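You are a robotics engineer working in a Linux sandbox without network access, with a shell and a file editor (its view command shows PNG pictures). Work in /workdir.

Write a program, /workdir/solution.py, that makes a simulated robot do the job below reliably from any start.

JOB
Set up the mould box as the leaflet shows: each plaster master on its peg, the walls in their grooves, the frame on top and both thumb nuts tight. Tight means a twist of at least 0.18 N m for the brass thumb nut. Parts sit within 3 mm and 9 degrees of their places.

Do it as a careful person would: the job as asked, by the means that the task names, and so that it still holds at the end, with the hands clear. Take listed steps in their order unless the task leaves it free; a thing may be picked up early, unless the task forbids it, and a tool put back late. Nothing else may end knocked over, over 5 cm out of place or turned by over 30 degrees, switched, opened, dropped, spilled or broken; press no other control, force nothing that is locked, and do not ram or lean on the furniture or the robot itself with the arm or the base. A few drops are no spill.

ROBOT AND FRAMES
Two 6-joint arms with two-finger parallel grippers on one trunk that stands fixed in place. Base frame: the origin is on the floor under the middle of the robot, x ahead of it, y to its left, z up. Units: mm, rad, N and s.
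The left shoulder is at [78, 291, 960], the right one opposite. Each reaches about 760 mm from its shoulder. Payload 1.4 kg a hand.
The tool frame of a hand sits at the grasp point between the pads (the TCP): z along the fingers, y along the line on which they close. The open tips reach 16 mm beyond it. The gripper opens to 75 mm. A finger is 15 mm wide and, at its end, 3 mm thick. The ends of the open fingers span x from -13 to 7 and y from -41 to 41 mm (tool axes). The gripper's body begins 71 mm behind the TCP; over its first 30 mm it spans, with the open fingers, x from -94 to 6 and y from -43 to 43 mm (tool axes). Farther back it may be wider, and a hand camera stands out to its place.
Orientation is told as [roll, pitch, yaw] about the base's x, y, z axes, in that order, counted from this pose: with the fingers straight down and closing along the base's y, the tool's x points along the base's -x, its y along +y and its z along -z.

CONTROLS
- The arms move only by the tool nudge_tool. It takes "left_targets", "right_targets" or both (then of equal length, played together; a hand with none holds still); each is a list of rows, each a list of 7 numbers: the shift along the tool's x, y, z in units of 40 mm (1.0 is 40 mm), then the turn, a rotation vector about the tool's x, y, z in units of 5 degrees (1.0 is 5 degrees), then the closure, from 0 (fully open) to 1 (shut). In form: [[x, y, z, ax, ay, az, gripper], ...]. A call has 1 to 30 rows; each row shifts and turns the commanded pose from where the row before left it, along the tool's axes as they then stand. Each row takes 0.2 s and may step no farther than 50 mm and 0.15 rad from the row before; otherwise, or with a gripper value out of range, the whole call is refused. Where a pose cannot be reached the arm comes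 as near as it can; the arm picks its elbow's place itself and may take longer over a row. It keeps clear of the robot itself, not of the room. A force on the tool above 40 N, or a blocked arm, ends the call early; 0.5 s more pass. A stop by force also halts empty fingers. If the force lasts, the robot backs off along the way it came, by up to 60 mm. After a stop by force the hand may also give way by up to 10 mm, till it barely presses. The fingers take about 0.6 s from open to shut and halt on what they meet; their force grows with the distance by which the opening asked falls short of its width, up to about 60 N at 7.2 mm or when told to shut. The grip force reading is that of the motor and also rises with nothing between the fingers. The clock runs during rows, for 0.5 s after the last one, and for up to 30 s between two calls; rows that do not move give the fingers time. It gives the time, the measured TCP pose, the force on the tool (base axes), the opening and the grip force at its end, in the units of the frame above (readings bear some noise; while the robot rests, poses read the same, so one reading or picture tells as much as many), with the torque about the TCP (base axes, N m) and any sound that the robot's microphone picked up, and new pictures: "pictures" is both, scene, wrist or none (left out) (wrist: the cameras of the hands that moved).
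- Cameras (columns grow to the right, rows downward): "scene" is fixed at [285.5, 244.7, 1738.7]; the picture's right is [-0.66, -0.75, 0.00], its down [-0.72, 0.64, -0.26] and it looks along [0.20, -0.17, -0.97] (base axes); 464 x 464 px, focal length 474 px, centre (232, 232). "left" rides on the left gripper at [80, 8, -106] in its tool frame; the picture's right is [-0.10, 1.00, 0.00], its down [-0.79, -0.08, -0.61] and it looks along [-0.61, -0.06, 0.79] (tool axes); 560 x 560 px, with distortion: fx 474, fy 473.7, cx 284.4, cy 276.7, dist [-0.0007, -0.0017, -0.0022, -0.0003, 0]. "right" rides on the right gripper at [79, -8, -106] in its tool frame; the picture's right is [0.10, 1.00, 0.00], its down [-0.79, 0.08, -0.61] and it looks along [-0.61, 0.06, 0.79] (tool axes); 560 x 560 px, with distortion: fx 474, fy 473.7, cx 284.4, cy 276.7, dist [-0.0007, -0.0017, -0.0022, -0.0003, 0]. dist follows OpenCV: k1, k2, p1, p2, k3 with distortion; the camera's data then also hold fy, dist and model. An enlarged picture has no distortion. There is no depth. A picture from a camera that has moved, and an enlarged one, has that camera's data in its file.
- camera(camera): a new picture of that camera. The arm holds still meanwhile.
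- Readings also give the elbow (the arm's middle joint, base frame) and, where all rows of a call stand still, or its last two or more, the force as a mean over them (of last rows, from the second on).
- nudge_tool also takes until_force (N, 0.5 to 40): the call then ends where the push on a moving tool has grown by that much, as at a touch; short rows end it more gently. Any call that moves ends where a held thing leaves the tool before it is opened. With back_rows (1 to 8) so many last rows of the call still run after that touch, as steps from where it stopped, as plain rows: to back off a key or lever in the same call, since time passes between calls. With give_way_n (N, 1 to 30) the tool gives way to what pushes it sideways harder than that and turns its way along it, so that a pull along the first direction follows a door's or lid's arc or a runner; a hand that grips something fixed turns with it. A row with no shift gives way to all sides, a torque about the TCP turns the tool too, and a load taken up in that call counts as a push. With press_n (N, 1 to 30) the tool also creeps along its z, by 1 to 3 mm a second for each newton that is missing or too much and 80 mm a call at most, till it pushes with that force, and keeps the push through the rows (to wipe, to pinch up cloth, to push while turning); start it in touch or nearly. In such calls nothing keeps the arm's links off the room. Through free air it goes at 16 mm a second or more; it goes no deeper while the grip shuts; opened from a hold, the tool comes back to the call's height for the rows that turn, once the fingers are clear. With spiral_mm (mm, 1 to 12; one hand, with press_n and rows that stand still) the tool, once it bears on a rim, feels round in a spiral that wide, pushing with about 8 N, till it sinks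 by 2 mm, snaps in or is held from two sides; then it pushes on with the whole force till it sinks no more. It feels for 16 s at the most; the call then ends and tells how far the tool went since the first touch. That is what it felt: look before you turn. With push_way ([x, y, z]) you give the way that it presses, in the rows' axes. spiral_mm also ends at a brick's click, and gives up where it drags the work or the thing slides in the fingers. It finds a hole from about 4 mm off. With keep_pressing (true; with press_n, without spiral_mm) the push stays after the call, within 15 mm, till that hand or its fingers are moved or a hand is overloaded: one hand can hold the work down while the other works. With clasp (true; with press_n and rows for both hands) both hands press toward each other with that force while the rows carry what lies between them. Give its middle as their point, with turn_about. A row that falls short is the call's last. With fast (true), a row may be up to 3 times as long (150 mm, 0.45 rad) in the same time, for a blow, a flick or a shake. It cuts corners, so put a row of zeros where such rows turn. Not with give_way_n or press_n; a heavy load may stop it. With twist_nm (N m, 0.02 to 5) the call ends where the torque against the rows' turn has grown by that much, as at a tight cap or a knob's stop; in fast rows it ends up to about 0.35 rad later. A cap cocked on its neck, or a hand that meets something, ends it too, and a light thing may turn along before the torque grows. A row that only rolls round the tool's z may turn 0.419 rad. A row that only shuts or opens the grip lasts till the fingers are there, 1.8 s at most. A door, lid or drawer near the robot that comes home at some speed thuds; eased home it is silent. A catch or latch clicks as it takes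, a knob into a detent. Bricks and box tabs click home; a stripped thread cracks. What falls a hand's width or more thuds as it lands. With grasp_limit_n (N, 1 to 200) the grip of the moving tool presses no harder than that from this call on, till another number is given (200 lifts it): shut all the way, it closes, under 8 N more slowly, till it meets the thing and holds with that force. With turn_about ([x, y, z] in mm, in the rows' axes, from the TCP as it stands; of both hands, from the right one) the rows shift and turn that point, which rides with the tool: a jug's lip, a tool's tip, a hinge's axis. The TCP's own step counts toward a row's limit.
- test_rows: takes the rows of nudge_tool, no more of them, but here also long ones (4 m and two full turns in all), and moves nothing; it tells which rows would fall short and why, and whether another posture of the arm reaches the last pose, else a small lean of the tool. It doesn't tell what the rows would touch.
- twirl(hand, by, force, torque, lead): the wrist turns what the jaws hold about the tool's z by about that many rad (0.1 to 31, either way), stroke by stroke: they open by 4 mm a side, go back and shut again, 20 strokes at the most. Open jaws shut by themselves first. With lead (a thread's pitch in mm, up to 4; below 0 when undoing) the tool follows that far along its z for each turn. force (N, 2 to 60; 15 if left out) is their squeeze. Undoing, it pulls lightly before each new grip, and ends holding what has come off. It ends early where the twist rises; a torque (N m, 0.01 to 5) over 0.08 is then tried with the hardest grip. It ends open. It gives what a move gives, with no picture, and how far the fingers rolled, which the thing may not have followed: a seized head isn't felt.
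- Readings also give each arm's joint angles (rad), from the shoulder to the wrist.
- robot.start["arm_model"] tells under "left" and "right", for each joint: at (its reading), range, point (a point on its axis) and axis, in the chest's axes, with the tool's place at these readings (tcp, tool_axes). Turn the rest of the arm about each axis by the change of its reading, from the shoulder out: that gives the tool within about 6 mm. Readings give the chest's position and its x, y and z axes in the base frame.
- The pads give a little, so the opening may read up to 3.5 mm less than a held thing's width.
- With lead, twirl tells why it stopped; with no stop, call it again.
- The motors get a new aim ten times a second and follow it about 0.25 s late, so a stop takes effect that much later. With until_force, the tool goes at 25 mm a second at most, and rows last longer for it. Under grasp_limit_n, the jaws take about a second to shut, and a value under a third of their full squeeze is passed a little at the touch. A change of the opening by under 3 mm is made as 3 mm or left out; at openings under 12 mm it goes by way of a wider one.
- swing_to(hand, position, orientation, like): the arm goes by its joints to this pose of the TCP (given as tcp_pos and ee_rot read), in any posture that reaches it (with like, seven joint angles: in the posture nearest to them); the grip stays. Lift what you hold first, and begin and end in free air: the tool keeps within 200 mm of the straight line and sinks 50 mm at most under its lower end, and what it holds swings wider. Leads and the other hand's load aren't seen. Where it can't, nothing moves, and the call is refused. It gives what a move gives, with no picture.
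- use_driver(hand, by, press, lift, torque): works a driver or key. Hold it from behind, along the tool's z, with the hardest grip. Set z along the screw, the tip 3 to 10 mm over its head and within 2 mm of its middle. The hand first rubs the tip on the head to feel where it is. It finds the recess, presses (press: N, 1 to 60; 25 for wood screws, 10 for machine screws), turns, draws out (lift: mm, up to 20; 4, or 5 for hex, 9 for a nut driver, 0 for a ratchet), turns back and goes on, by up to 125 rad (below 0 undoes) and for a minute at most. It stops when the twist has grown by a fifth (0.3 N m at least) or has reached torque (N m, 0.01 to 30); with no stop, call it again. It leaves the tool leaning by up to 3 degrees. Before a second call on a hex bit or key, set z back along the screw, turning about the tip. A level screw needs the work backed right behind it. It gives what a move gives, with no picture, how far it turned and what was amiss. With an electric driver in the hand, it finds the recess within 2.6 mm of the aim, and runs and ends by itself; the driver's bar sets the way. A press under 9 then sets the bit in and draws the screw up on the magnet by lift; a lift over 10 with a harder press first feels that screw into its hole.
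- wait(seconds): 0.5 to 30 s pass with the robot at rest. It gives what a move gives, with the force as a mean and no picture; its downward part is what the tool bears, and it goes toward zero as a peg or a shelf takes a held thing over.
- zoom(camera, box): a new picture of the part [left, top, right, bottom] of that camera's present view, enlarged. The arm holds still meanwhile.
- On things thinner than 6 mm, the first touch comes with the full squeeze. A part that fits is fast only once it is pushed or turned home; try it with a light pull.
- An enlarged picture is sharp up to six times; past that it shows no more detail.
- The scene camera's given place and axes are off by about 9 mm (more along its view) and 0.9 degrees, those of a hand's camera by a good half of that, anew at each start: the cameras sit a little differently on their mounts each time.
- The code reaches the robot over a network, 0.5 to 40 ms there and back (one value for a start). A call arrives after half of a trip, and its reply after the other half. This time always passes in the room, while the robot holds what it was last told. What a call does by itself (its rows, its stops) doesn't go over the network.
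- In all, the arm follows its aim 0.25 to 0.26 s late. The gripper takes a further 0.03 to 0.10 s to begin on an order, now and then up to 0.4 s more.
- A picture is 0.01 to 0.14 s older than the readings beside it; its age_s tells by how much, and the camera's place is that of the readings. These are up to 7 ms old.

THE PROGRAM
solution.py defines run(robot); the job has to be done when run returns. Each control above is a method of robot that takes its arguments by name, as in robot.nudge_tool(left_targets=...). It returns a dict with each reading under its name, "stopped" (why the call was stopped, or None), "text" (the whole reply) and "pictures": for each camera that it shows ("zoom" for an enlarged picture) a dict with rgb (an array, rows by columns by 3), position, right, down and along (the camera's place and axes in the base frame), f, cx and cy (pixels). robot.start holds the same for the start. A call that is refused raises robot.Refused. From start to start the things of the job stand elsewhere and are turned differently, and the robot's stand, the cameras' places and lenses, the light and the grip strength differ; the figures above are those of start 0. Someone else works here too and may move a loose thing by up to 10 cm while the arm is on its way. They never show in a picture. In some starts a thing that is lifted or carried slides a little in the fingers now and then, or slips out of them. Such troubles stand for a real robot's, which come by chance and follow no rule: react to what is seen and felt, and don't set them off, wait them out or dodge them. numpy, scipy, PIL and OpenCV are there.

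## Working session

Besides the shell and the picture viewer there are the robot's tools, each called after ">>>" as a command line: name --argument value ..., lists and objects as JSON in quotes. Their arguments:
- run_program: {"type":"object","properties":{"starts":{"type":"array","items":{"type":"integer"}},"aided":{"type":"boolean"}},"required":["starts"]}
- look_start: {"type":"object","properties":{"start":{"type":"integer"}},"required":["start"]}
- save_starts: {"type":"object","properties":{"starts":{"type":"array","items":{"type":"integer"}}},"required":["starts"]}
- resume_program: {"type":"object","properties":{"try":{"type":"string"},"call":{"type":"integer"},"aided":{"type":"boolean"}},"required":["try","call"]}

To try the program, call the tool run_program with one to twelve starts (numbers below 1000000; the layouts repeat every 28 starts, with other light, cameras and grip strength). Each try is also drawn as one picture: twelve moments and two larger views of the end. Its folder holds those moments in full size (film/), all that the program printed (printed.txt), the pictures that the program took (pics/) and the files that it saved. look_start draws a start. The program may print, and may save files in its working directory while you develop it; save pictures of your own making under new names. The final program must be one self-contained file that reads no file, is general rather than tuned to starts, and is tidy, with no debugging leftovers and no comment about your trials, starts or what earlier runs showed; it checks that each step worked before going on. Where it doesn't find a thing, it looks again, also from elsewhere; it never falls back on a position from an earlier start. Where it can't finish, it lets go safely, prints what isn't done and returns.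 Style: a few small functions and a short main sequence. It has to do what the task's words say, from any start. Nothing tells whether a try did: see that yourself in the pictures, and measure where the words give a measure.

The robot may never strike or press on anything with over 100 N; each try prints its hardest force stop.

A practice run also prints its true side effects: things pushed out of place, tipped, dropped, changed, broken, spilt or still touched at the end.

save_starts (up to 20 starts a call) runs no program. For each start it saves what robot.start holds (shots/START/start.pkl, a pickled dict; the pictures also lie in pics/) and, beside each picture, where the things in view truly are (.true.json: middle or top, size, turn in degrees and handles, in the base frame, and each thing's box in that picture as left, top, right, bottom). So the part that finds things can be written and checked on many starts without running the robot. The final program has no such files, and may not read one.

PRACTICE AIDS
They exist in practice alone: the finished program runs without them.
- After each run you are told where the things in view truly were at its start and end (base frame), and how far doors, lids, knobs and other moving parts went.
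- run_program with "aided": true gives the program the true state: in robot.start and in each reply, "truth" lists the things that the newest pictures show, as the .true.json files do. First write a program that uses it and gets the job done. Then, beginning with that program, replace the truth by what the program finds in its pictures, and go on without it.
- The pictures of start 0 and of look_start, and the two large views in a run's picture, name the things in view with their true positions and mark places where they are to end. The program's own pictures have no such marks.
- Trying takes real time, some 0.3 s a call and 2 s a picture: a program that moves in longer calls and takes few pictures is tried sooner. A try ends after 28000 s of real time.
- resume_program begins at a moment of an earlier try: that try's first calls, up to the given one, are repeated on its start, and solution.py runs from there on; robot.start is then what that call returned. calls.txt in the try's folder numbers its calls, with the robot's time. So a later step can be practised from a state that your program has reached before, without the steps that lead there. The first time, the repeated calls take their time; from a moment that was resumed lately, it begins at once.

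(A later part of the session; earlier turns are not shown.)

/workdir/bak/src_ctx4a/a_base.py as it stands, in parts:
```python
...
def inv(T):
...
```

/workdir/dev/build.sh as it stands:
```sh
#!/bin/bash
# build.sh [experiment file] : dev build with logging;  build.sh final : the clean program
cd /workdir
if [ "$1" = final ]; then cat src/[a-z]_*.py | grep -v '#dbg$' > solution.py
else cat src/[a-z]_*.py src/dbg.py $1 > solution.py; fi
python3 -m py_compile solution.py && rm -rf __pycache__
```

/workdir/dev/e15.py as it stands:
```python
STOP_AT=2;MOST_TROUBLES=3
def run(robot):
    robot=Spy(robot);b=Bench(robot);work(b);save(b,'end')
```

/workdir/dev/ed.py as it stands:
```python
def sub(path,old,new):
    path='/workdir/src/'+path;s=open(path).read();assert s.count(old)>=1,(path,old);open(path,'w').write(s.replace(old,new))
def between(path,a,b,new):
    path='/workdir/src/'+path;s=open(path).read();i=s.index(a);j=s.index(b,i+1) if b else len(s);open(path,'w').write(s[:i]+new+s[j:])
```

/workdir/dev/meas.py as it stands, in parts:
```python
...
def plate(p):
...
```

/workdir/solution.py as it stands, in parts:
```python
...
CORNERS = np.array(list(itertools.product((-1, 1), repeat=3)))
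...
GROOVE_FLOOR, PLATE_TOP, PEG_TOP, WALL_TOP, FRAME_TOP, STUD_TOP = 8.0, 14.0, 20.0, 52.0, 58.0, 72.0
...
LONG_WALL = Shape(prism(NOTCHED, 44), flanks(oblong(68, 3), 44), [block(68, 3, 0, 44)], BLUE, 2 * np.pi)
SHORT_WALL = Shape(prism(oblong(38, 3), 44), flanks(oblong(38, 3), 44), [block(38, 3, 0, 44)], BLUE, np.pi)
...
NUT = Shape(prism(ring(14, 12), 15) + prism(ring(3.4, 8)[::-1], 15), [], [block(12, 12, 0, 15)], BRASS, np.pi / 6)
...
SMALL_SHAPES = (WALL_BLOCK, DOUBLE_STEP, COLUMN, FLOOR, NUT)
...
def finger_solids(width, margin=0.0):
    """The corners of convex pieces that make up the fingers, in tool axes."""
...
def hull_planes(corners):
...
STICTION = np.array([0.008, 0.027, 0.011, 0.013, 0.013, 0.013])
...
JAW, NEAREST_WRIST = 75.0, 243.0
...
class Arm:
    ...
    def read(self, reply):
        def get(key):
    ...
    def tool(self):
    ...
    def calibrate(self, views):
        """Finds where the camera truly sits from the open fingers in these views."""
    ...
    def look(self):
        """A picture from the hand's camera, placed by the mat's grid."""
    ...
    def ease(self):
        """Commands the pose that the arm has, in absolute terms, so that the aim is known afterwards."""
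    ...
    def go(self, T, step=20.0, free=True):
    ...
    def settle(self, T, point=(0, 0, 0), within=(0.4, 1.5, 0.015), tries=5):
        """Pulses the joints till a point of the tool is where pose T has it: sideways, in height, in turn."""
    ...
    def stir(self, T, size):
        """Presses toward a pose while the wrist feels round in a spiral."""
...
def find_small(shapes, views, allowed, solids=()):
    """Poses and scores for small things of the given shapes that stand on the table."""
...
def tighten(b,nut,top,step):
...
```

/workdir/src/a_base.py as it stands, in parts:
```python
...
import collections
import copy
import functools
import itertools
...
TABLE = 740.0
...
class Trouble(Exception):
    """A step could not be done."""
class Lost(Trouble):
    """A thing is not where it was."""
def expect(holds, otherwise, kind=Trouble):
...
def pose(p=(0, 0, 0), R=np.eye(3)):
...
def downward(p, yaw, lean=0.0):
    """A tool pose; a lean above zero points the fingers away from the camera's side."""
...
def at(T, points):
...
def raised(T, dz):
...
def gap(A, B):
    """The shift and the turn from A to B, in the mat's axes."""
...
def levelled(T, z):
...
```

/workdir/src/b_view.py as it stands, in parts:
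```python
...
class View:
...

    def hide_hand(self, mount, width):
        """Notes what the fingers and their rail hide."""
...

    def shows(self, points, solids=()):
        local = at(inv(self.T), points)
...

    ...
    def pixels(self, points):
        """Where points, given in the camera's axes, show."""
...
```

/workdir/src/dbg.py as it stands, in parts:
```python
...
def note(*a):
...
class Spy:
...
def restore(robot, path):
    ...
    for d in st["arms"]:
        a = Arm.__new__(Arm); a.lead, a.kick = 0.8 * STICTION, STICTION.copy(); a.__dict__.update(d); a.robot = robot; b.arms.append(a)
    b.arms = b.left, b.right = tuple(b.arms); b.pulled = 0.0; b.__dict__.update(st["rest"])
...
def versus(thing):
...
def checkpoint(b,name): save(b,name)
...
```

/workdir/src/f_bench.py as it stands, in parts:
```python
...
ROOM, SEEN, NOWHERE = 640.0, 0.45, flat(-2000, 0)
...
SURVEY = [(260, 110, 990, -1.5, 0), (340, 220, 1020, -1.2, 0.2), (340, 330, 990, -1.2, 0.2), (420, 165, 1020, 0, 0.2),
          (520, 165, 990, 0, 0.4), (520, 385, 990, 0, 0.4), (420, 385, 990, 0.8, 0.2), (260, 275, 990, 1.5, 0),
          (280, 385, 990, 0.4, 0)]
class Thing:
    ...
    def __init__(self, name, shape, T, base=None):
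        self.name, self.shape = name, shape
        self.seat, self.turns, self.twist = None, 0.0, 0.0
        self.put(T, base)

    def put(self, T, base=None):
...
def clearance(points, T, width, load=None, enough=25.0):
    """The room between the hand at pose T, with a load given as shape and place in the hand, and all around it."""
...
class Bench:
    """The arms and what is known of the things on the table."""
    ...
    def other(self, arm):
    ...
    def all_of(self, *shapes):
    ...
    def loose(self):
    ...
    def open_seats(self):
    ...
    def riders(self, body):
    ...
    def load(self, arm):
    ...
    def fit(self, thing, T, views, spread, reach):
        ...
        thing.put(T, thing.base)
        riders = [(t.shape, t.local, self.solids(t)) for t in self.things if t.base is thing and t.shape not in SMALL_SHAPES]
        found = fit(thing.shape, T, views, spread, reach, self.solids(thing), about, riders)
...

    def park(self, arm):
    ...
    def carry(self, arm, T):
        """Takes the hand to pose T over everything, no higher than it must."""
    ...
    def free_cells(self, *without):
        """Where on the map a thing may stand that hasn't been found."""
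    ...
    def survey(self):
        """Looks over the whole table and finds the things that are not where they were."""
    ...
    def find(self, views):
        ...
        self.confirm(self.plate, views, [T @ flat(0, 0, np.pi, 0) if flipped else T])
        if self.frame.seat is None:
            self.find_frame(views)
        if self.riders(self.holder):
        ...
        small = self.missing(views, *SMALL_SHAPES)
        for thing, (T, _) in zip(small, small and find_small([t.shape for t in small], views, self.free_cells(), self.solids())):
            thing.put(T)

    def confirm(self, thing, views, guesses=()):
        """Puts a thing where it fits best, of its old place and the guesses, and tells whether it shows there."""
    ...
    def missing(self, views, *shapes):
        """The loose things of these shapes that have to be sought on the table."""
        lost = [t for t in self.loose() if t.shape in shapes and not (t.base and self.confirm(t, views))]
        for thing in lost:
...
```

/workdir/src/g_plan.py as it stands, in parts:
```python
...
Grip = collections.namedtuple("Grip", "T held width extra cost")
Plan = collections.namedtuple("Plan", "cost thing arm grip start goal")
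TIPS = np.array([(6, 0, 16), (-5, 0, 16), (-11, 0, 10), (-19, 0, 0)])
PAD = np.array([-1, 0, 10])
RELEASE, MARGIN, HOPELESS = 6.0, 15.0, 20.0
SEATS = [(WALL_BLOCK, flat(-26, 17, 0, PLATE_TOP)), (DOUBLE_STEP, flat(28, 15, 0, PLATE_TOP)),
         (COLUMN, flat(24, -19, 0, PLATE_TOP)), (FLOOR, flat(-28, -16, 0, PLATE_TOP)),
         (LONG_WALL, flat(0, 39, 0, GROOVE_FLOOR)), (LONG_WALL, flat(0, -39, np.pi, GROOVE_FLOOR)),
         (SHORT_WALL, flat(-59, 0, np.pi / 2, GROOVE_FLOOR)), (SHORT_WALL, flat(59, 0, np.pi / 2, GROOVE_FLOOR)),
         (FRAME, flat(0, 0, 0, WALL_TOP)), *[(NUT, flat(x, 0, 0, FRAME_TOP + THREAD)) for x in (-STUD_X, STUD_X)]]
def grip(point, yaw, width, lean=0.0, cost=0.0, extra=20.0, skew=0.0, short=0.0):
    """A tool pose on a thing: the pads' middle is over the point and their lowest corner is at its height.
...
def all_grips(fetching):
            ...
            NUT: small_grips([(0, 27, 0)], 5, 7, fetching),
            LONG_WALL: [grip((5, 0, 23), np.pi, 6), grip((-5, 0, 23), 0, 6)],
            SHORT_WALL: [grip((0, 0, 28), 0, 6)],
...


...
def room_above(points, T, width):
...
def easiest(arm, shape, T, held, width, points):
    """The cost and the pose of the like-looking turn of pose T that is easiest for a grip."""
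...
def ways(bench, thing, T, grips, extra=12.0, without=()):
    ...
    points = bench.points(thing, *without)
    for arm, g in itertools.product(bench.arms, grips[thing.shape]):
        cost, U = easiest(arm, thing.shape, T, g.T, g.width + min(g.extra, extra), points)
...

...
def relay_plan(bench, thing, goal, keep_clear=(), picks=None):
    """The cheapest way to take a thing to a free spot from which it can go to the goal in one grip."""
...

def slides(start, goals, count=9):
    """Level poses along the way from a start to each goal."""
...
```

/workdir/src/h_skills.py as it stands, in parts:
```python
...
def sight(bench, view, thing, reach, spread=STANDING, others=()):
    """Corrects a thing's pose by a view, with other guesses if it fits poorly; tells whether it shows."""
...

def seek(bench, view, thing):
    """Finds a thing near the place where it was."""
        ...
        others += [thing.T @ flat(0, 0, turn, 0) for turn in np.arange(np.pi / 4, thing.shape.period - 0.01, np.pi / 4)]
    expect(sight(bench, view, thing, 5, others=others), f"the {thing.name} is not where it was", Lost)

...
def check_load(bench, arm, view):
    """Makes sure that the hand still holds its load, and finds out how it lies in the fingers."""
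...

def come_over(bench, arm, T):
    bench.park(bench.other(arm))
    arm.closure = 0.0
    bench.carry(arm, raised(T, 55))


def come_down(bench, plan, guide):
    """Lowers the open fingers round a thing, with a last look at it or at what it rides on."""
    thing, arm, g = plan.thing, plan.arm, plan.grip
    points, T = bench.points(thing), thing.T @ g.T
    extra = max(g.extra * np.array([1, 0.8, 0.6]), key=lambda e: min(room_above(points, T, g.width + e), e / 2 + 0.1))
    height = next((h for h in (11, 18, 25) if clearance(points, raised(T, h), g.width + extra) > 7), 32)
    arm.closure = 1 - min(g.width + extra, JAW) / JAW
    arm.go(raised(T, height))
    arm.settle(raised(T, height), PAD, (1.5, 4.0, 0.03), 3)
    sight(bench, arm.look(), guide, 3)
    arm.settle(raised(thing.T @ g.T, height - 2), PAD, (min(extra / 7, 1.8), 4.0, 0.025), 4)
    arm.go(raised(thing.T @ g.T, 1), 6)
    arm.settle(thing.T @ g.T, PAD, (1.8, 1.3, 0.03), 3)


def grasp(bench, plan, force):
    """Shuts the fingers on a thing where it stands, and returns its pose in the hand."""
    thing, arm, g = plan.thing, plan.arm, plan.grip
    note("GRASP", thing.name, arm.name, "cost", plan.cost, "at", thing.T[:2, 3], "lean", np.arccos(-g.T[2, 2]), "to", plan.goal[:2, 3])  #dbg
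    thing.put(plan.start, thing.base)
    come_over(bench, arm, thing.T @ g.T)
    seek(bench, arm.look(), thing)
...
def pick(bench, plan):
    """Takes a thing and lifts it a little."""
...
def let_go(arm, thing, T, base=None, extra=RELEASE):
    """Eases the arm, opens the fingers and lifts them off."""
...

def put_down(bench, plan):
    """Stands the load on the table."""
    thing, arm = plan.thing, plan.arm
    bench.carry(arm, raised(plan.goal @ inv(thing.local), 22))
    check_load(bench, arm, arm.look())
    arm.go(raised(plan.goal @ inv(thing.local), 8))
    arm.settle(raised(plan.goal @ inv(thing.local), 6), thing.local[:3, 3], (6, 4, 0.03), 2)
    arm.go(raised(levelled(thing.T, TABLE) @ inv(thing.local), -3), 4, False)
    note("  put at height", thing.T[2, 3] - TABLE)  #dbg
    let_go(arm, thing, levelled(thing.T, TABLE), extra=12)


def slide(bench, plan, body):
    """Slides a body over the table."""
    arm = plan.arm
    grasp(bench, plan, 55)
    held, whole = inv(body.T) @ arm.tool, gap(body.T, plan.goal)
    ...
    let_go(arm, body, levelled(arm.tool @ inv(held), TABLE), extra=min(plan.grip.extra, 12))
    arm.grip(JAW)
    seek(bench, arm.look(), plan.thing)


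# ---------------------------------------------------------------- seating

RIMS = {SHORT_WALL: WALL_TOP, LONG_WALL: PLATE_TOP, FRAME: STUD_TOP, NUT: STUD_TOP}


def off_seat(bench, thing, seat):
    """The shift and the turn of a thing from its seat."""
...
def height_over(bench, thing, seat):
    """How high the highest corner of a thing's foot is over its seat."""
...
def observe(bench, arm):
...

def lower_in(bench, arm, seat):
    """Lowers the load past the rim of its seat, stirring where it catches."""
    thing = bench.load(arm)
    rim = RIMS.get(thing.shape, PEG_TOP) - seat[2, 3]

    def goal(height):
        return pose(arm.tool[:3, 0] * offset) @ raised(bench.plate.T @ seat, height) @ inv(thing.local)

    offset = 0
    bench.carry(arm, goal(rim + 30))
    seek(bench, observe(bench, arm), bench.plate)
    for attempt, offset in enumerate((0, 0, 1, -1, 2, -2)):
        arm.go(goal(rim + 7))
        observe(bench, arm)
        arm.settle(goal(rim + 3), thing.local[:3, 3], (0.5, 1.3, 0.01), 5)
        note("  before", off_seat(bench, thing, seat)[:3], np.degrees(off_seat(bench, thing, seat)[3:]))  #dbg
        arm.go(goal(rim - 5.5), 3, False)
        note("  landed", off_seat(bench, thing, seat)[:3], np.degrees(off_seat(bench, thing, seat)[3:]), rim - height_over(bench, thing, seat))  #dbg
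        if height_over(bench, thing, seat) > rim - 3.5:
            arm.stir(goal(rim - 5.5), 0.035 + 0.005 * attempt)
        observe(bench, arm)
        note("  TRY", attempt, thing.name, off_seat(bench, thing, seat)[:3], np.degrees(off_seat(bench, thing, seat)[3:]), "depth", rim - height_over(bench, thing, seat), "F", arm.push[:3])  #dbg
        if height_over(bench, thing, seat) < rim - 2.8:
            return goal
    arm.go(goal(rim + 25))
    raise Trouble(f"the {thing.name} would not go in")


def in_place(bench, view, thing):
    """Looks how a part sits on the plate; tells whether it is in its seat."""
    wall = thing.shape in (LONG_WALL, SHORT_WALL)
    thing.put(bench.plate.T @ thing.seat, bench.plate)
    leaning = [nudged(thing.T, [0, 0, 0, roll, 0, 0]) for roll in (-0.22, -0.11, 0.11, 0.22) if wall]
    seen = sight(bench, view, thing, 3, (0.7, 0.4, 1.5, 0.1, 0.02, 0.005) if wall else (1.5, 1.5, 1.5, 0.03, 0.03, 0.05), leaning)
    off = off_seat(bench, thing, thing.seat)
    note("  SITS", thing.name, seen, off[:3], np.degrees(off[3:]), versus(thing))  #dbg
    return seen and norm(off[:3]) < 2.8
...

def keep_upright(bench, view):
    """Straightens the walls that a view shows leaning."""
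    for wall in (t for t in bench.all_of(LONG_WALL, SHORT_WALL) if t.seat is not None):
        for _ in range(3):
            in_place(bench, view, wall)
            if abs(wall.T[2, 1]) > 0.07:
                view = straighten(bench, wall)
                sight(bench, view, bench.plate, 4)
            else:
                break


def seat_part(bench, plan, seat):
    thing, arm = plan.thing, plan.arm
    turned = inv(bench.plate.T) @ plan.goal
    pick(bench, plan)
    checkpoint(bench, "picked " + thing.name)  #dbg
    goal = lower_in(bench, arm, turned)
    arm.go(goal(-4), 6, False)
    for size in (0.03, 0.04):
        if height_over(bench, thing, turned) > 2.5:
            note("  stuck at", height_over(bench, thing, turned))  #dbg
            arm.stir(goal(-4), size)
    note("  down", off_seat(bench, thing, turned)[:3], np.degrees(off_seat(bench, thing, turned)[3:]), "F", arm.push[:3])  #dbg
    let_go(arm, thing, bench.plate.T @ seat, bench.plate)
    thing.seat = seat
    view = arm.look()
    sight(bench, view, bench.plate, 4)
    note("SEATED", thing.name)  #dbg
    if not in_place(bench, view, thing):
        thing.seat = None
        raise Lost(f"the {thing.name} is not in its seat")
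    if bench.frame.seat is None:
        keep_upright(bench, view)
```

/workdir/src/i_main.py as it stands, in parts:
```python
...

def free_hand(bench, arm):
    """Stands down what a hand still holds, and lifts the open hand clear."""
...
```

```bash
cd /workdir && cp -r src bak/src_ctx5a && ls runs | tail -40 && ls start0/pics && cat dev/lib.py dev/t2.py
```

```text
012_start6
013_start0
013_start6
014_start10
014_start21
014_start24
014_start26
015_start26
016_start0
017_start24
018_start24
019_start26
020_start26
021_start20
021_start21
021_start3
021_start5
022_start0
022_start1
022_start11
022_start13
022_start2
022_start3
022_start7
022_start9
023_start0
023_start1
023_start13
023_start2
023_start7
023_start9
024_start1
025_start1
026_start13
027_start13
028_start13
029_start13
030_start13
031_start13
032_start13
000_left.json
000_left.png
000_right.json
000_right.png
000_scene.json
000_scene.png
import sys,glob,pickle,cv2,numpy as np,os,time
exec(''.join(open(f).read() for f in sorted(glob.glob('/workdir/src/[a-z]_*.py'))))
np.set_printoptions(precision=2, suppress=True, linewidth=200)
def note(*a): pass
def load(R,n):
    d=pickle.load(open(f'{R}/v{n:03d}.pkl','rb'));K=d['K'];T=d['T']
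    v=View(dict(rgb=cv2.imread(f'{R}/v{n:03d}.png')[:,:,::-1].copy(),f=K[0,0],fy=K[1,1],cx=K[0,2]+.5,cy=K[1,2]+.5,dist=d['dist'],position=T[:3,3],right=T[:3,0],down=T[:3,1],along=T[:3,2]))
    v.d=d;v.n=n;v.width=d['width'];return v
def tri(obs):
    A=np.zeros((3,3));b=np.zeros(3);L=[]
    for v,p in obs:
        d=v.T[:3,:3]@v.rays([p])[0];d/=norm(d);M=np.eye(3)-np.outer(d,d);A+=M;b+=M@v.T[:3,3];L.append((M,v.T[:3,3]))
    X=np.linalg.solve(A,b);return X,np.array([norm(M@(X-c)) for M,c in L])
def rect(v,T,x0,x1,y0,y1,s):
    X,Y=np.meshgrid(np.arange(x0,x1,1/s),np.arange(y1,y0,-1/s))
    P=at(T,np.stack([X,Y,0*X],-1));u=v.project(P)
    return cv2.remap(v.rgb,u.astype('f4'),None,cv2.INTER_CUBIC)[:,:,::-1].copy()
sys.path.insert(0,'/workdir/dev')
from pl import *

def overlay(v,items,solids=(),box=None,k=1):
    im=v.rgb[:,:,::-1].copy();o=np.zeros(2)
    if box is not None:
        o=np.array(box[:2]).astype(int).clip(0,560-box[2]);im=im[o[1]:o[1]+box[2],o[0]:o[0]+box[2]]
    im=cv2.resize(im,None,fx=k,fy=k,interpolation=cv2.INTER_CUBIC)
    for sh,T in items:
        for q in (v.project(at(T,sh.edges[visible_edges(sh,T,v,solids),0]))-o+.5)*k-.5: cv2.circle(im,tuple((q*16).round().astype(int).tolist()),10,(0,0,255),-1,cv2.LINE_AA,4)
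    return im
def dbg_funcs():
    src=open('/workdir/src/dbg.py').read();a=src.index('def restore');b=src.index('def show')
    exec(src[a:b],globals())
dbg_funcs();_MOVES=[]
exec(open('/workdir/dev/sim.py').read())
def d(T): return '(%d,%d,%d)'%(*T[:2,3],np.degrees(yaw_of(T)))
def lean(g): return round(float(np.arccos(-g.T[2,2])),2)
def nm(t): return ''.join(w[0] for w in t.name.split())
def relay(b,t,goal,keep=()):
    p=relay_plan(b,t,goal,keep)
    if not p.arm: out.append('NORELAY '+nm(t));return False
    out.append('%s>%s%s%s'%(nm(t),p.arm.name[0],' l%g'%lean(p.grip) if lean(p.grip)>.7 else '',' c%.0f'%p.cost if p.cost>8 else ''));t.put(p.goal);return True
def drag(b,body,p,sw,G):
    if not p.arm: out.append('NODRAG');return False
    if sw:
        keep=[(body.shape,T) for T in slides(body.T,p.goal)]
        t=min(sw,key=lambda t:t.T[0,3]);return relay(b,t,G@next(s for sh,s in b.open_seats() if sh is t.shape),keep)
    out.append('DRAG %s %s%s c%.0f'%(nm(body),p.arm.name[0],d(p.goal) if body is b.plate else '%.0f'%norm(gap(body.T,p.goal)[:3]),p.cost));body.put(p.goal);return True
for s in map(int,sys.argv[1:]):
    t0=time.time();b=bench_of(s);out=[]
    for _ in range(8):
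        now=seating_cost(b,b.plate.T,7)
        if now<4: break
        p,sw=station_plan(b)
        if p.cost>now-.5: out.append('stay %.0f vs %.0f'%(now,p.cost));break
        if not drag(b,b.plate,p,sw,p.goal): break
    home=b.holder.T
    for sh,seat in SEATS:
        for _ in range(5):
            p=cheapest(direct_plan(b,t,b.plate.T@seat) for t in b.loose() if t.shape is sh);t=p.thing
            if p.cost<(9 if sh is LONG_WALL else 20 if sh not in SMALL_SHAPES else 10): break
            if sh in SMALL_SHAPES and relay(b,t,b.plate.T@seat): continue
            far=norm(b.holder.T[:2,3]-(48,315))-395
            if far<15 or not drag(b,b.holder,*holder_plan(b,-far),b.plate.T): break
        if p.cost>6 : out.append('%s:%s%.0f%s'%(nm(t),p.arm.name[0].upper(),p.cost,' LEAN%g'%lean(p.grip) if lean(p.grip) else ''))
        t.put(p.goal,b.plate);t.seat=seat
    print(s,'%.0fs'%(time.time()-t0),'; '.join(out),flush=True)
```

View /workdir/start0/pics/000_scene.png

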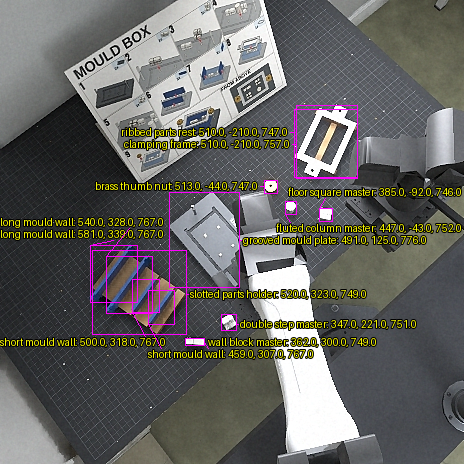

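```bash
cd /workdir && cat > /tmp/p1.py <<'EOF'
exec(open('/workdir/dev/ed.py').read())
# views: hide a load
between('b_view.py','    def hide_hand(','    def shows(','''    def hide_hand(self, mount, width, load=()):
        """Notes what the fingers, their rail and the solids of a load hide."""
        solids = [at(inv(mount), s) for s in [CORNERS * [67, 120, 20] + [-45.5, 0, -89.5], *finger_solids(width, 1), *load]]
        self.hand = [hull_planes(solid) for solid in solids]
        self.clear = np.pad(np.ones((548, 548), "f4"), 6)
        for solid in solids:
            cv2.fillConvexPoly(self.clear, cv2.convexHull(self.pixels(solid).astype("i4")), 0)
        self.clear = cv2.erode(self.clear, np.ones((9, 9)))

''')
sub('f_bench.py','self.seat, self.turns, self.twist = None, 0.0, 0.0','self.seat, self.leans, self.turns, self.twist = None, False, 0.0, 0.0')
sub('f_bench.py','''for t in self.things if t.base is thing and t.shape not in SMALL_SHAPES]''','''for t in self.riders(thing) if t.shape not in SMALL_SHAPES and not t.leans]''')
sub('f_bench.py','''        arm.grip(JAW)
        views = []
        for x, y, z, yaw, lean in SURVEY:
            self.carry(arm, downward((x, y * arm.side, z), yaw * arm.side, lean))
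            views.append(arm.look())
        arm.calibrate(views)
        return views
''','''        load, views = self.load(arm), []
        if not load:
            arm.grip(JAW)
        for x, y, z, yaw, lean in SURVEY:
            self.carry(arm, downward((x, y * arm.side, z), yaw * arm.side, lean))
            views.append(arm.look())
            if load:
                views[-1].hide_hand(arm.mount, arm.width, [at(load.local, b[0] + (b[1] + 3) * CORNERS) for b in load.shape.boxes])
        if not load:
            arm.calibrate(views)
        return views
''')
sub('f_bench.py','''        if self.frame.seat is None:
            self.find_frame''','''        if self.frame.seat is None and self.frame.base not in self.arms:
            self.find_frame''')
sub('f_bench.py','''lost = [t for t in self.loose() if t.shape in shapes and not (t.base and self.confirm(t, views))]''','''lost = [t for t in self.loose() if t.shape in shapes and t.base not in self.arms and not (t.base and self.confirm(t, views))]''')
sub('f_bench.py','''        for thing, (T, _) in zip(small, small and find_small([t.shape for t in small], views, self.free_cells(), self.solids())):
            thing.put(T)
''','''        for thing, (T, _) in zip(small, small and find_small([t.shape for t in small], views, self.free_cells(), self.solids())):
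            thing.put(T)
            note(" found", thing.name, _, versus(thing))  #dbg
''')
sub('g_plan.py','grip((5, 0, 23), np.pi, 6), grip((-5, 0, 23), 0, 6)','grip((5, 0, 26), np.pi, 6), grip((-5, 0, 26), 0, 6)')
sub('g_plan.py','''    for arm, g in itertools.product(bench.arms, grips[thing.shape]):''','''    for arm, g in itertools.product([a for a in bench.arms if not bench.load(a)], grips[thing.shape]):''')
sub('g_plan.py','''def slides(''','''def held_plan(bench, arm, goal):
    """The way to take what a hand holds to a goal in the grip that it has."""
    thing = bench.load(arm)
    g = Grip(inv(thing.local), inv(thing.local), thing.width, 0, 0)
    cost, U = easiest(arm, thing.shape, goal, g.T, g.width + RELEASE, bench.points(thing))
    return Plan(cost, thing, arm, g, thing.T, U)


def slides(''')
between('h_skills.py','def come_over(','def grasp(','''def come_over(bench, arm, T):
    bench.park(bench.other(arm))
    arm.closure = 0.0
    bench.carry(arm, raised(T, 55))


def come_down(bench, plan, guide):
    """Lowers the open fingers round a thing, with a last look at it or at what it rides on."""
    thing, arm, g = plan.thing, plan.arm, plan.grip
    points, T = bench.points(thing), thing.T @ g.T
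    extra = max(g.extra * np.array([1, 0.8, 0.6]), key=lambda e: min(room_above(points, T, g.width + e), e / 2 + 0.1))
    top = PLATE_TOP if thing is bench.plate else thing.shape.size[2]
    least = max(top + 5 - at(g.T, TIPS)[:, 2].min(), 11)
    height = next((h for h in np.arange(least, 32, 7) if clearance(points, raised(T, h), g.width + extra) > 7), 32)
    arm.closure = 1 - min(g.width + extra, JAW) / JAW
    arm.go(raised(T, height), 12)
    arm.settle(raised(T, height), PAD, (1.5, 4.0, 0.03), 3)
    seek(bench, arm.look(), guide, 3)
    T = thing.T @ g.T
    arm.settle(raised(T, height - 2), PAD, (min(extra / 7, 1.8), 4.0, 0.025), 4)
    arm.go(raised(T, 1), 5)
    if thing is bench.plate and gap(T, arm.tool)[2] > 2.5:
        arm.stir(raised(T, -2), 0.03)
    arm.settle(T, PAD, (1.8, 1.3, 0.03), 3)


''')
sub('h_skills.py','def seek(bench, view, thing):','def seek(bench, view, thing, reach=5):')
sub('h_skills.py','expect(sight(bench, view, thing, 5, others=others)','expect(sight(bench, view, thing, reach, others=others)')
between('h_skills.py','def put_down(','def slide(','''def put_down(bench, plan):
    """Stands the load on the table."""
    thing, arm = plan.thing, plan.arm
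    bench.carry(arm, raised(plan.goal @ inv(thing.local), 26))
    check_load(bench, arm, arm.look())
    arm.go(raised(plan.goal @ inv(thing.local), 13), 8)
    arm.settle(raised(plan.goal @ inv(thing.local), 10), thing.local[:3, 3], (6, 4, 0.03), 3)
    check_load(bench, arm, arm.look())
    for depth in (1.5, 4):
        if thing.T[2, 3] > TABLE + 1:
            arm.go(raised(levelled(thing.T, TABLE) @ inv(thing.local), -depth), 3, False)
            note("  put at height", thing.T[2, 3] - TABLE, "tilt", np.degrees(np.arccos(min(thing.T[2, 2], 1))))  #dbg
    let_go(arm, thing, levelled(thing.T, TABLE), extra=16)


''')
between('h_skills.py','def lower_in(','def in_place(','''def lower_in(bench, arm, seat):
    """Lowers the load past the rim of its seat, stirring where it catches.

    One try lands beside the seat on purpose, to tell by touch how low the load hangs in the fingers.
    """
    thing = bench.load(arm)
    rim = RIMS.get(thing.shape, PEG_TOP) - seat[2, 3]

    def goal(height, offset=(0, 0)):
        return pose(arm.tool[:3, :2] @ offset) @ raised(bench.plate.T @ seat, height) @ inv(thing.local)

    bench.carry(arm, goal(rim + 30))
    seek(bench, observe(bench, arm), bench.plate)
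    for attempt, offset in enumerate(((0, 0), (0, 0), (0, 4), (0, 0), (1, 0), (-1, 0), (2, 0), (-2, 0))):
        arm.go(goal(rim + 7, offset))
        observe(bench, arm)
        arm.settle(goal(rim + 3, offset), thing.local[:3, 3], (0.5, 1.3, 0.01), 5)
        note("  before", off_seat(bench, thing, seat)[:3], np.degrees(off_seat(bench, thing, seat)[3:]))  #dbg
        arm.go(goal(rim - 5.5, offset), 3, False)
        note("  landed", off_seat(bench, thing, seat)[:3], np.degrees(off_seat(bench, thing, seat)[3:]), rim - height_over(bench, thing, seat))  #dbg
        if height_over(bench, thing, seat) > rim - 3.5 and not offset[1]:
            arm.stir(goal(rim - 5.5, offset), 0.035 + 0.004 * attempt)
        observe(bench, arm)
        note("  TRY", attempt, thing.name, off_seat(bench, thing, seat)[:3], np.degrees(off_seat(bench, thing, seat)[3:]), "depth", rim - height_over(bench, thing, seat), "F", arm.push[:3])  #dbg
        if height_over(bench, thing, seat) < rim - 2.8 and not offset[1]:
            return functools.partial(goal, offset=offset)
        above = off_seat(bench, thing, seat)[2] - rim
        if above > 1.5 or offset[1] and above > -2.8:
            thing.put(raised(thing.T, -above), arm)
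    raise Trouble(f"the {thing.name} would not go in")


''')
sub('h_skills.py','''    off = off_seat(bench, thing, thing.seat)
''','''    off, thing.leans = off_seat(bench, thing, thing.seat), wall and abs(thing.T[2, 1]) > 0.07
''')
between('h_skills.py','def keep_upright(',None,'''def keep_upright(bench, view):
    """Straightens the walls that a view shows leaning."""
    for wall in (t for t in bench.all_of(LONG_WALL, SHORT_WALL) if t.seat is not None):
        in_place(bench, view, wall)
        for _ in range(3):
            if wall.leans:
                view = straighten(bench, wall)
                sight(bench, view, bench.plate, 4)
                in_place(bench, view, wall)


def seat_part(bench, plan, seat):
    """Puts the load in its seat, lets go and looks how it sits."""
    thing, arm = plan.thing, plan.arm
    turned = inv(bench.plate.T) @ plan.goal
    goal = lower_in(bench, arm, turned)
    arm.go(goal(-4), 6, False)
    for size in (0.03, 0.04):
        if height_over(bench, thing, turned) > 2.5 or off_seat(bench, thing, turned)[2] > 1.2:
            note("  stuck at", height_over(bench, thing, turned), off_seat(bench, thing, turned)[2])  #dbg
            arm.stir(goal(-150 * size), size)
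    note("  down", off_seat(bench, thing, turned)[:3], np.degrees(off_seat(bench, thing, turned)[3:]), "F", arm.push[:3])  #dbg
    let_go(arm, thing, bench.plate.T @ seat, bench.plate)
    thing.seat = seat
    view = arm.look()
    sight(bench, view, bench.plate, 4)
    note("SEATED", thing.name)  #dbg
    if not in_place(bench, view, thing):
        thing.seat = None
        raise Lost(f"the {thing.name} is not in its seat")
    if bench.frame.seat is None:
        keep_upright(bench, view)
''')
between('i_main.py','def free_hand(',None,'''def clear_hand(bench, arm, keep_load):
    """Lifts a hand out of whatever it was doing; a load that it may not keep is stood on the table."""
    thing = bench.load(arm)
    if thing and arm.width < thing.width - 3:
        thing.put(NOWHERE)
    if not bench.load(arm) and arm.width < JAW - 2:
        arm.ease()
        arm.grip(min(arm.width + 12, JAW))
    arm.go(raised(arm.tool, max(TABLE + 130 - arm.tool[2, 3], 0)), 14)
    if bench.load(arm) and not keep_load:
        goal = bench.plate.T @ next(seat for shape, seat in bench.open_seats() if shape is thing.shape)
        plan = relay_plan(bench, thing, goal, picks=[held_plan(bench, arm, goal)._replace(cost=0)])
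        expect(plan.arm, f"there is no room to stand the {thing.name}")
        put_down(bench, plan)


def fill_seat(bench, shape, seat):
    """Seats the part that a hand still holds, or else fetches one."""
    for arm in filter(bench.load, bench.arms):
        plan = held_plan(bench, arm, bench.plate.T @ seat)
        if plan.thing.shape is shape and plan.cost < HOPELESS:
            return seat_part(bench, plan, seat)
        clear_hand(bench, arm, False)
    if not any(t.shape is LONG_WALL for t in bench.riders(bench.plate)):
        bring_plate(bench)
    plan = fetch(bench, shape, seat)
    pick(bench, plan)
    checkpoint(bench, "picked " + plan.thing.name)  #dbg
    seat_part(bench, plan, seat)


def assemble(bench):
    """Fills the seats in the leaflet's order and tightens the nuts."""
    while bench.open_seats():
        fill_seat(bench, *bench.open_seats()[0])
        checkpoint(bench, "seated")  #dbg
    tighten(bench)


def work(bench, lost=True):
    """Assembles the box, beginning with a look round, and looks round again whenever a thing is lost."""
    failed_at = []
    while len(failed_at) < MOST_TROUBLES:
        try:
            for arm in bench.arms if failed_at else ():
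                clear_hand(bench, arm, failed_at.count(failed_at[-1]) % 2)
            if lost:
                bench.survey()
                checkpoint(bench, "survey")  #dbg
            return assemble(bench)
        except (Trouble, bench.left.robot.Refused) as trouble:
            note("TROUBLE", str(trouble))  #dbg
            checkpoint(bench, "trouble")  #dbg
            print(f"Trying again: {trouble}.")
            failed_at.append(len(bench.open_seats()))
            lost = isinstance(trouble, Lost) or failed_at.count(failed_at[-1]) > 1


def finish(bench):
    """Takes the hands away and tells what isn't done."""
    for arm in bench.arms:
        with contextlib.suppress(Trouble, arm.robot.Refused):
            clear_hand(bench, arm, False)
            bench.park(arm)
    undone = [f"the {t.name} is not in its place" for t in bench.loose() if any(t.shape is shape for shape, _ in SEATS)]
    undone += ["a thumb nut is not tight" for nut in bench.all_of(NUT) if nut.twist < TIGHT]
    print("Not done: " + "; ".join(undone) + "." if undone else "The mould box is set up.")


def run(robot):
    robot = Spy(robot)  #dbg
    bench = Bench(robot)
    work(bench)
    finish(bench)
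    note("END", robot.t)  #dbg
''')
sub('a_base.py','import copy\n','import contextlib\nimport copy\n')
sub('dbg.py','a.lead, a.kick = 0.8 * STICTION, STICTION.copy();','a.lead, a.kick, a.idle_twists = 0.8 * STICTION, STICTION.copy(), [0.12];')
EOF
python3 /tmp/p1.py && echo "MOST_TROUBLES=4" > dev/e15.py && dev/build.sh dev/e15.py && python3 -m pyflakes solution.py 2>/dev/null | head; cat dev/sim.py; cat dev/lay.py | head -30; ls shots | tr '\n' ' '
```

```text
# a bench from the true state, without a robot
exec(open('/workdir/dev/lib.py').read());exec(open('/workdir/dev/truth.py').read())
OFF=np.array([-12.3,15.3])
def ideal(name):
    a=Arm.__new__(Arm);a.name=name;a.side=1 if name=='left' else -1;a.error=np.zeros(15);a.error[6:8]=OFF;a.width=75.;a.q=a.joints(downward((240,380*a.side,960),0))[0];return a
def bench_of(s):
    b=Bench.__new__(Bench);b.arms=b.left,b.right=ideal('left'),ideal('right');b.things=[];tr=truth(s)
    def P(t,z=TABLE): return flat(*(t['centre'][:2]+OFF),np.radians(t.get('yaw',0)),z)
    def F(k): return [t for t in tr if k in t['name']]
    b.plate=b.add('plate',PLATE,P(F('plate')[0]))
    fr=(F('clamping')+F('rest'))[0];b.add('rest',REST,P(fr));b.frame=b.add('frame',FRAME,P(fr,TABLE+14))
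    W=F('mould wall');pl=np.array([t['centre'][:2] for t in W])+OFF;L=np.array(['long' in t['name'] for t in W]);x,y=pl[L].mean(0)-pl[~L].mean(0)
    b.holder=b.add('holder',HOLDER,flat(*pl.mean(0),np.arctan2(-x,y)))
    for t,l in zip(W,L): w=b.add('long wall' if l else 'short wall',LONG_WALL if l else SHORT_WALL,flat(*(t['centre'][:2]+OFF),np.arctan2(-x,y),TABLE+5));w.put(w.T,b.holder)
    for k,(n,sh) in zip(('wall block','double step','column','floor sq','nut'),SMALL):
        for t in F(k): b.add(n,sh,P(t))
    near=min(t.T[0,3] for t in b.things);b.mat=np.array([[300 if near>335 else 250 if near>285 else 200,-440],[750,610.]])
    far=max(t.T[0,3]+t.shape.size[1] for t in b.things);b.leaflet=flat(max(far+15,b.mat[0,0]+360),170);b.fixed=np.r_[TRUNK,at(b.leaflet,LEAFLET)]
    return b
import json,glob,numpy as np
import cv2
ims=[]
for s in range(30):
    th={}
    for c in ('scene','left','right'):
        for t in json.load(open(f'shots/{s}/pics/000_{c}.true.json'))['things']:
            if 'size' in t: th[(t['name'],tuple(t['centre']))]=t
    im=np.full((260,440,3),255,np.uint8)
    P=lambda x,y:(int(220-y*0.36),int(255-x*0.36))
    o=[]
    for (n,c),t in sorted(th.items()):
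        a=np.radians(t.get('yaw',0));R=np.array([[np.cos(a),-np.sin(a)],[np.sin(a),np.cos(a)]])
        pts=[P(*(np.array(c[:2])+R@(np.array(q)*t['size'][:2]/2))) for q in ((1,1),(1,-1),(-1,-1),(-1,1))]
        col=(0,0,255) if 'wall' in n and 'mould' in n else (200,150,0) if 'nut' in n else (255,0,0) if 'master' in n else (0,160,0) if 'plate' in n else (0,0,0)
        cv2.polylines(im,[np.array(pts)],True,col,1)
        if 'plate' in n:
            cv2.line(im,P(*c[:2]),P(*(np.array(c[:2])+R@[0,-62])),col)
        if 'plate' in n or 'holder' in n or 'frame' in n: o.append(f"{n.split()[-1]} {c[0]:.0f},{c[1]:.0f} y{t.get('yaw')} z{t['foot_top_z'][0]}")
    print(s,len(th),' | '.join(o))
    for y in (300,-300): cv2.circle(im,P(60,y),3,(0,0,0),-1)
    cv2.putText(im,str(s),(5,25),0,1,(255,0,0),2);cv2.rectangle(im,(0,0),(439,259),(0,0,0))
    ims.append(im)
from mont import mont
mont(ims[:28],4,'v/lay.png')
0 1 10 11 12 13 14 15 16 17 18 19 2 20 21 22 23 24 25 26 27 28 29 3 4 5 6 7 8 9 
```

```bash
cd /workdir && cat > /tmp/p2.py <<'EOF'
exec(open('/workdir/dev/ed.py').read())
sub('g_plan.py','''itertools.product([a for a in bench.arms if not bench.load(a)], grips[thing.shape]):''','''itertools.product(bench.arms, grips[thing.shape]):''')
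EOF
python3 /tmp/p2.py && dev/build.sh dev/e15.py
```

```text
(no output)
```

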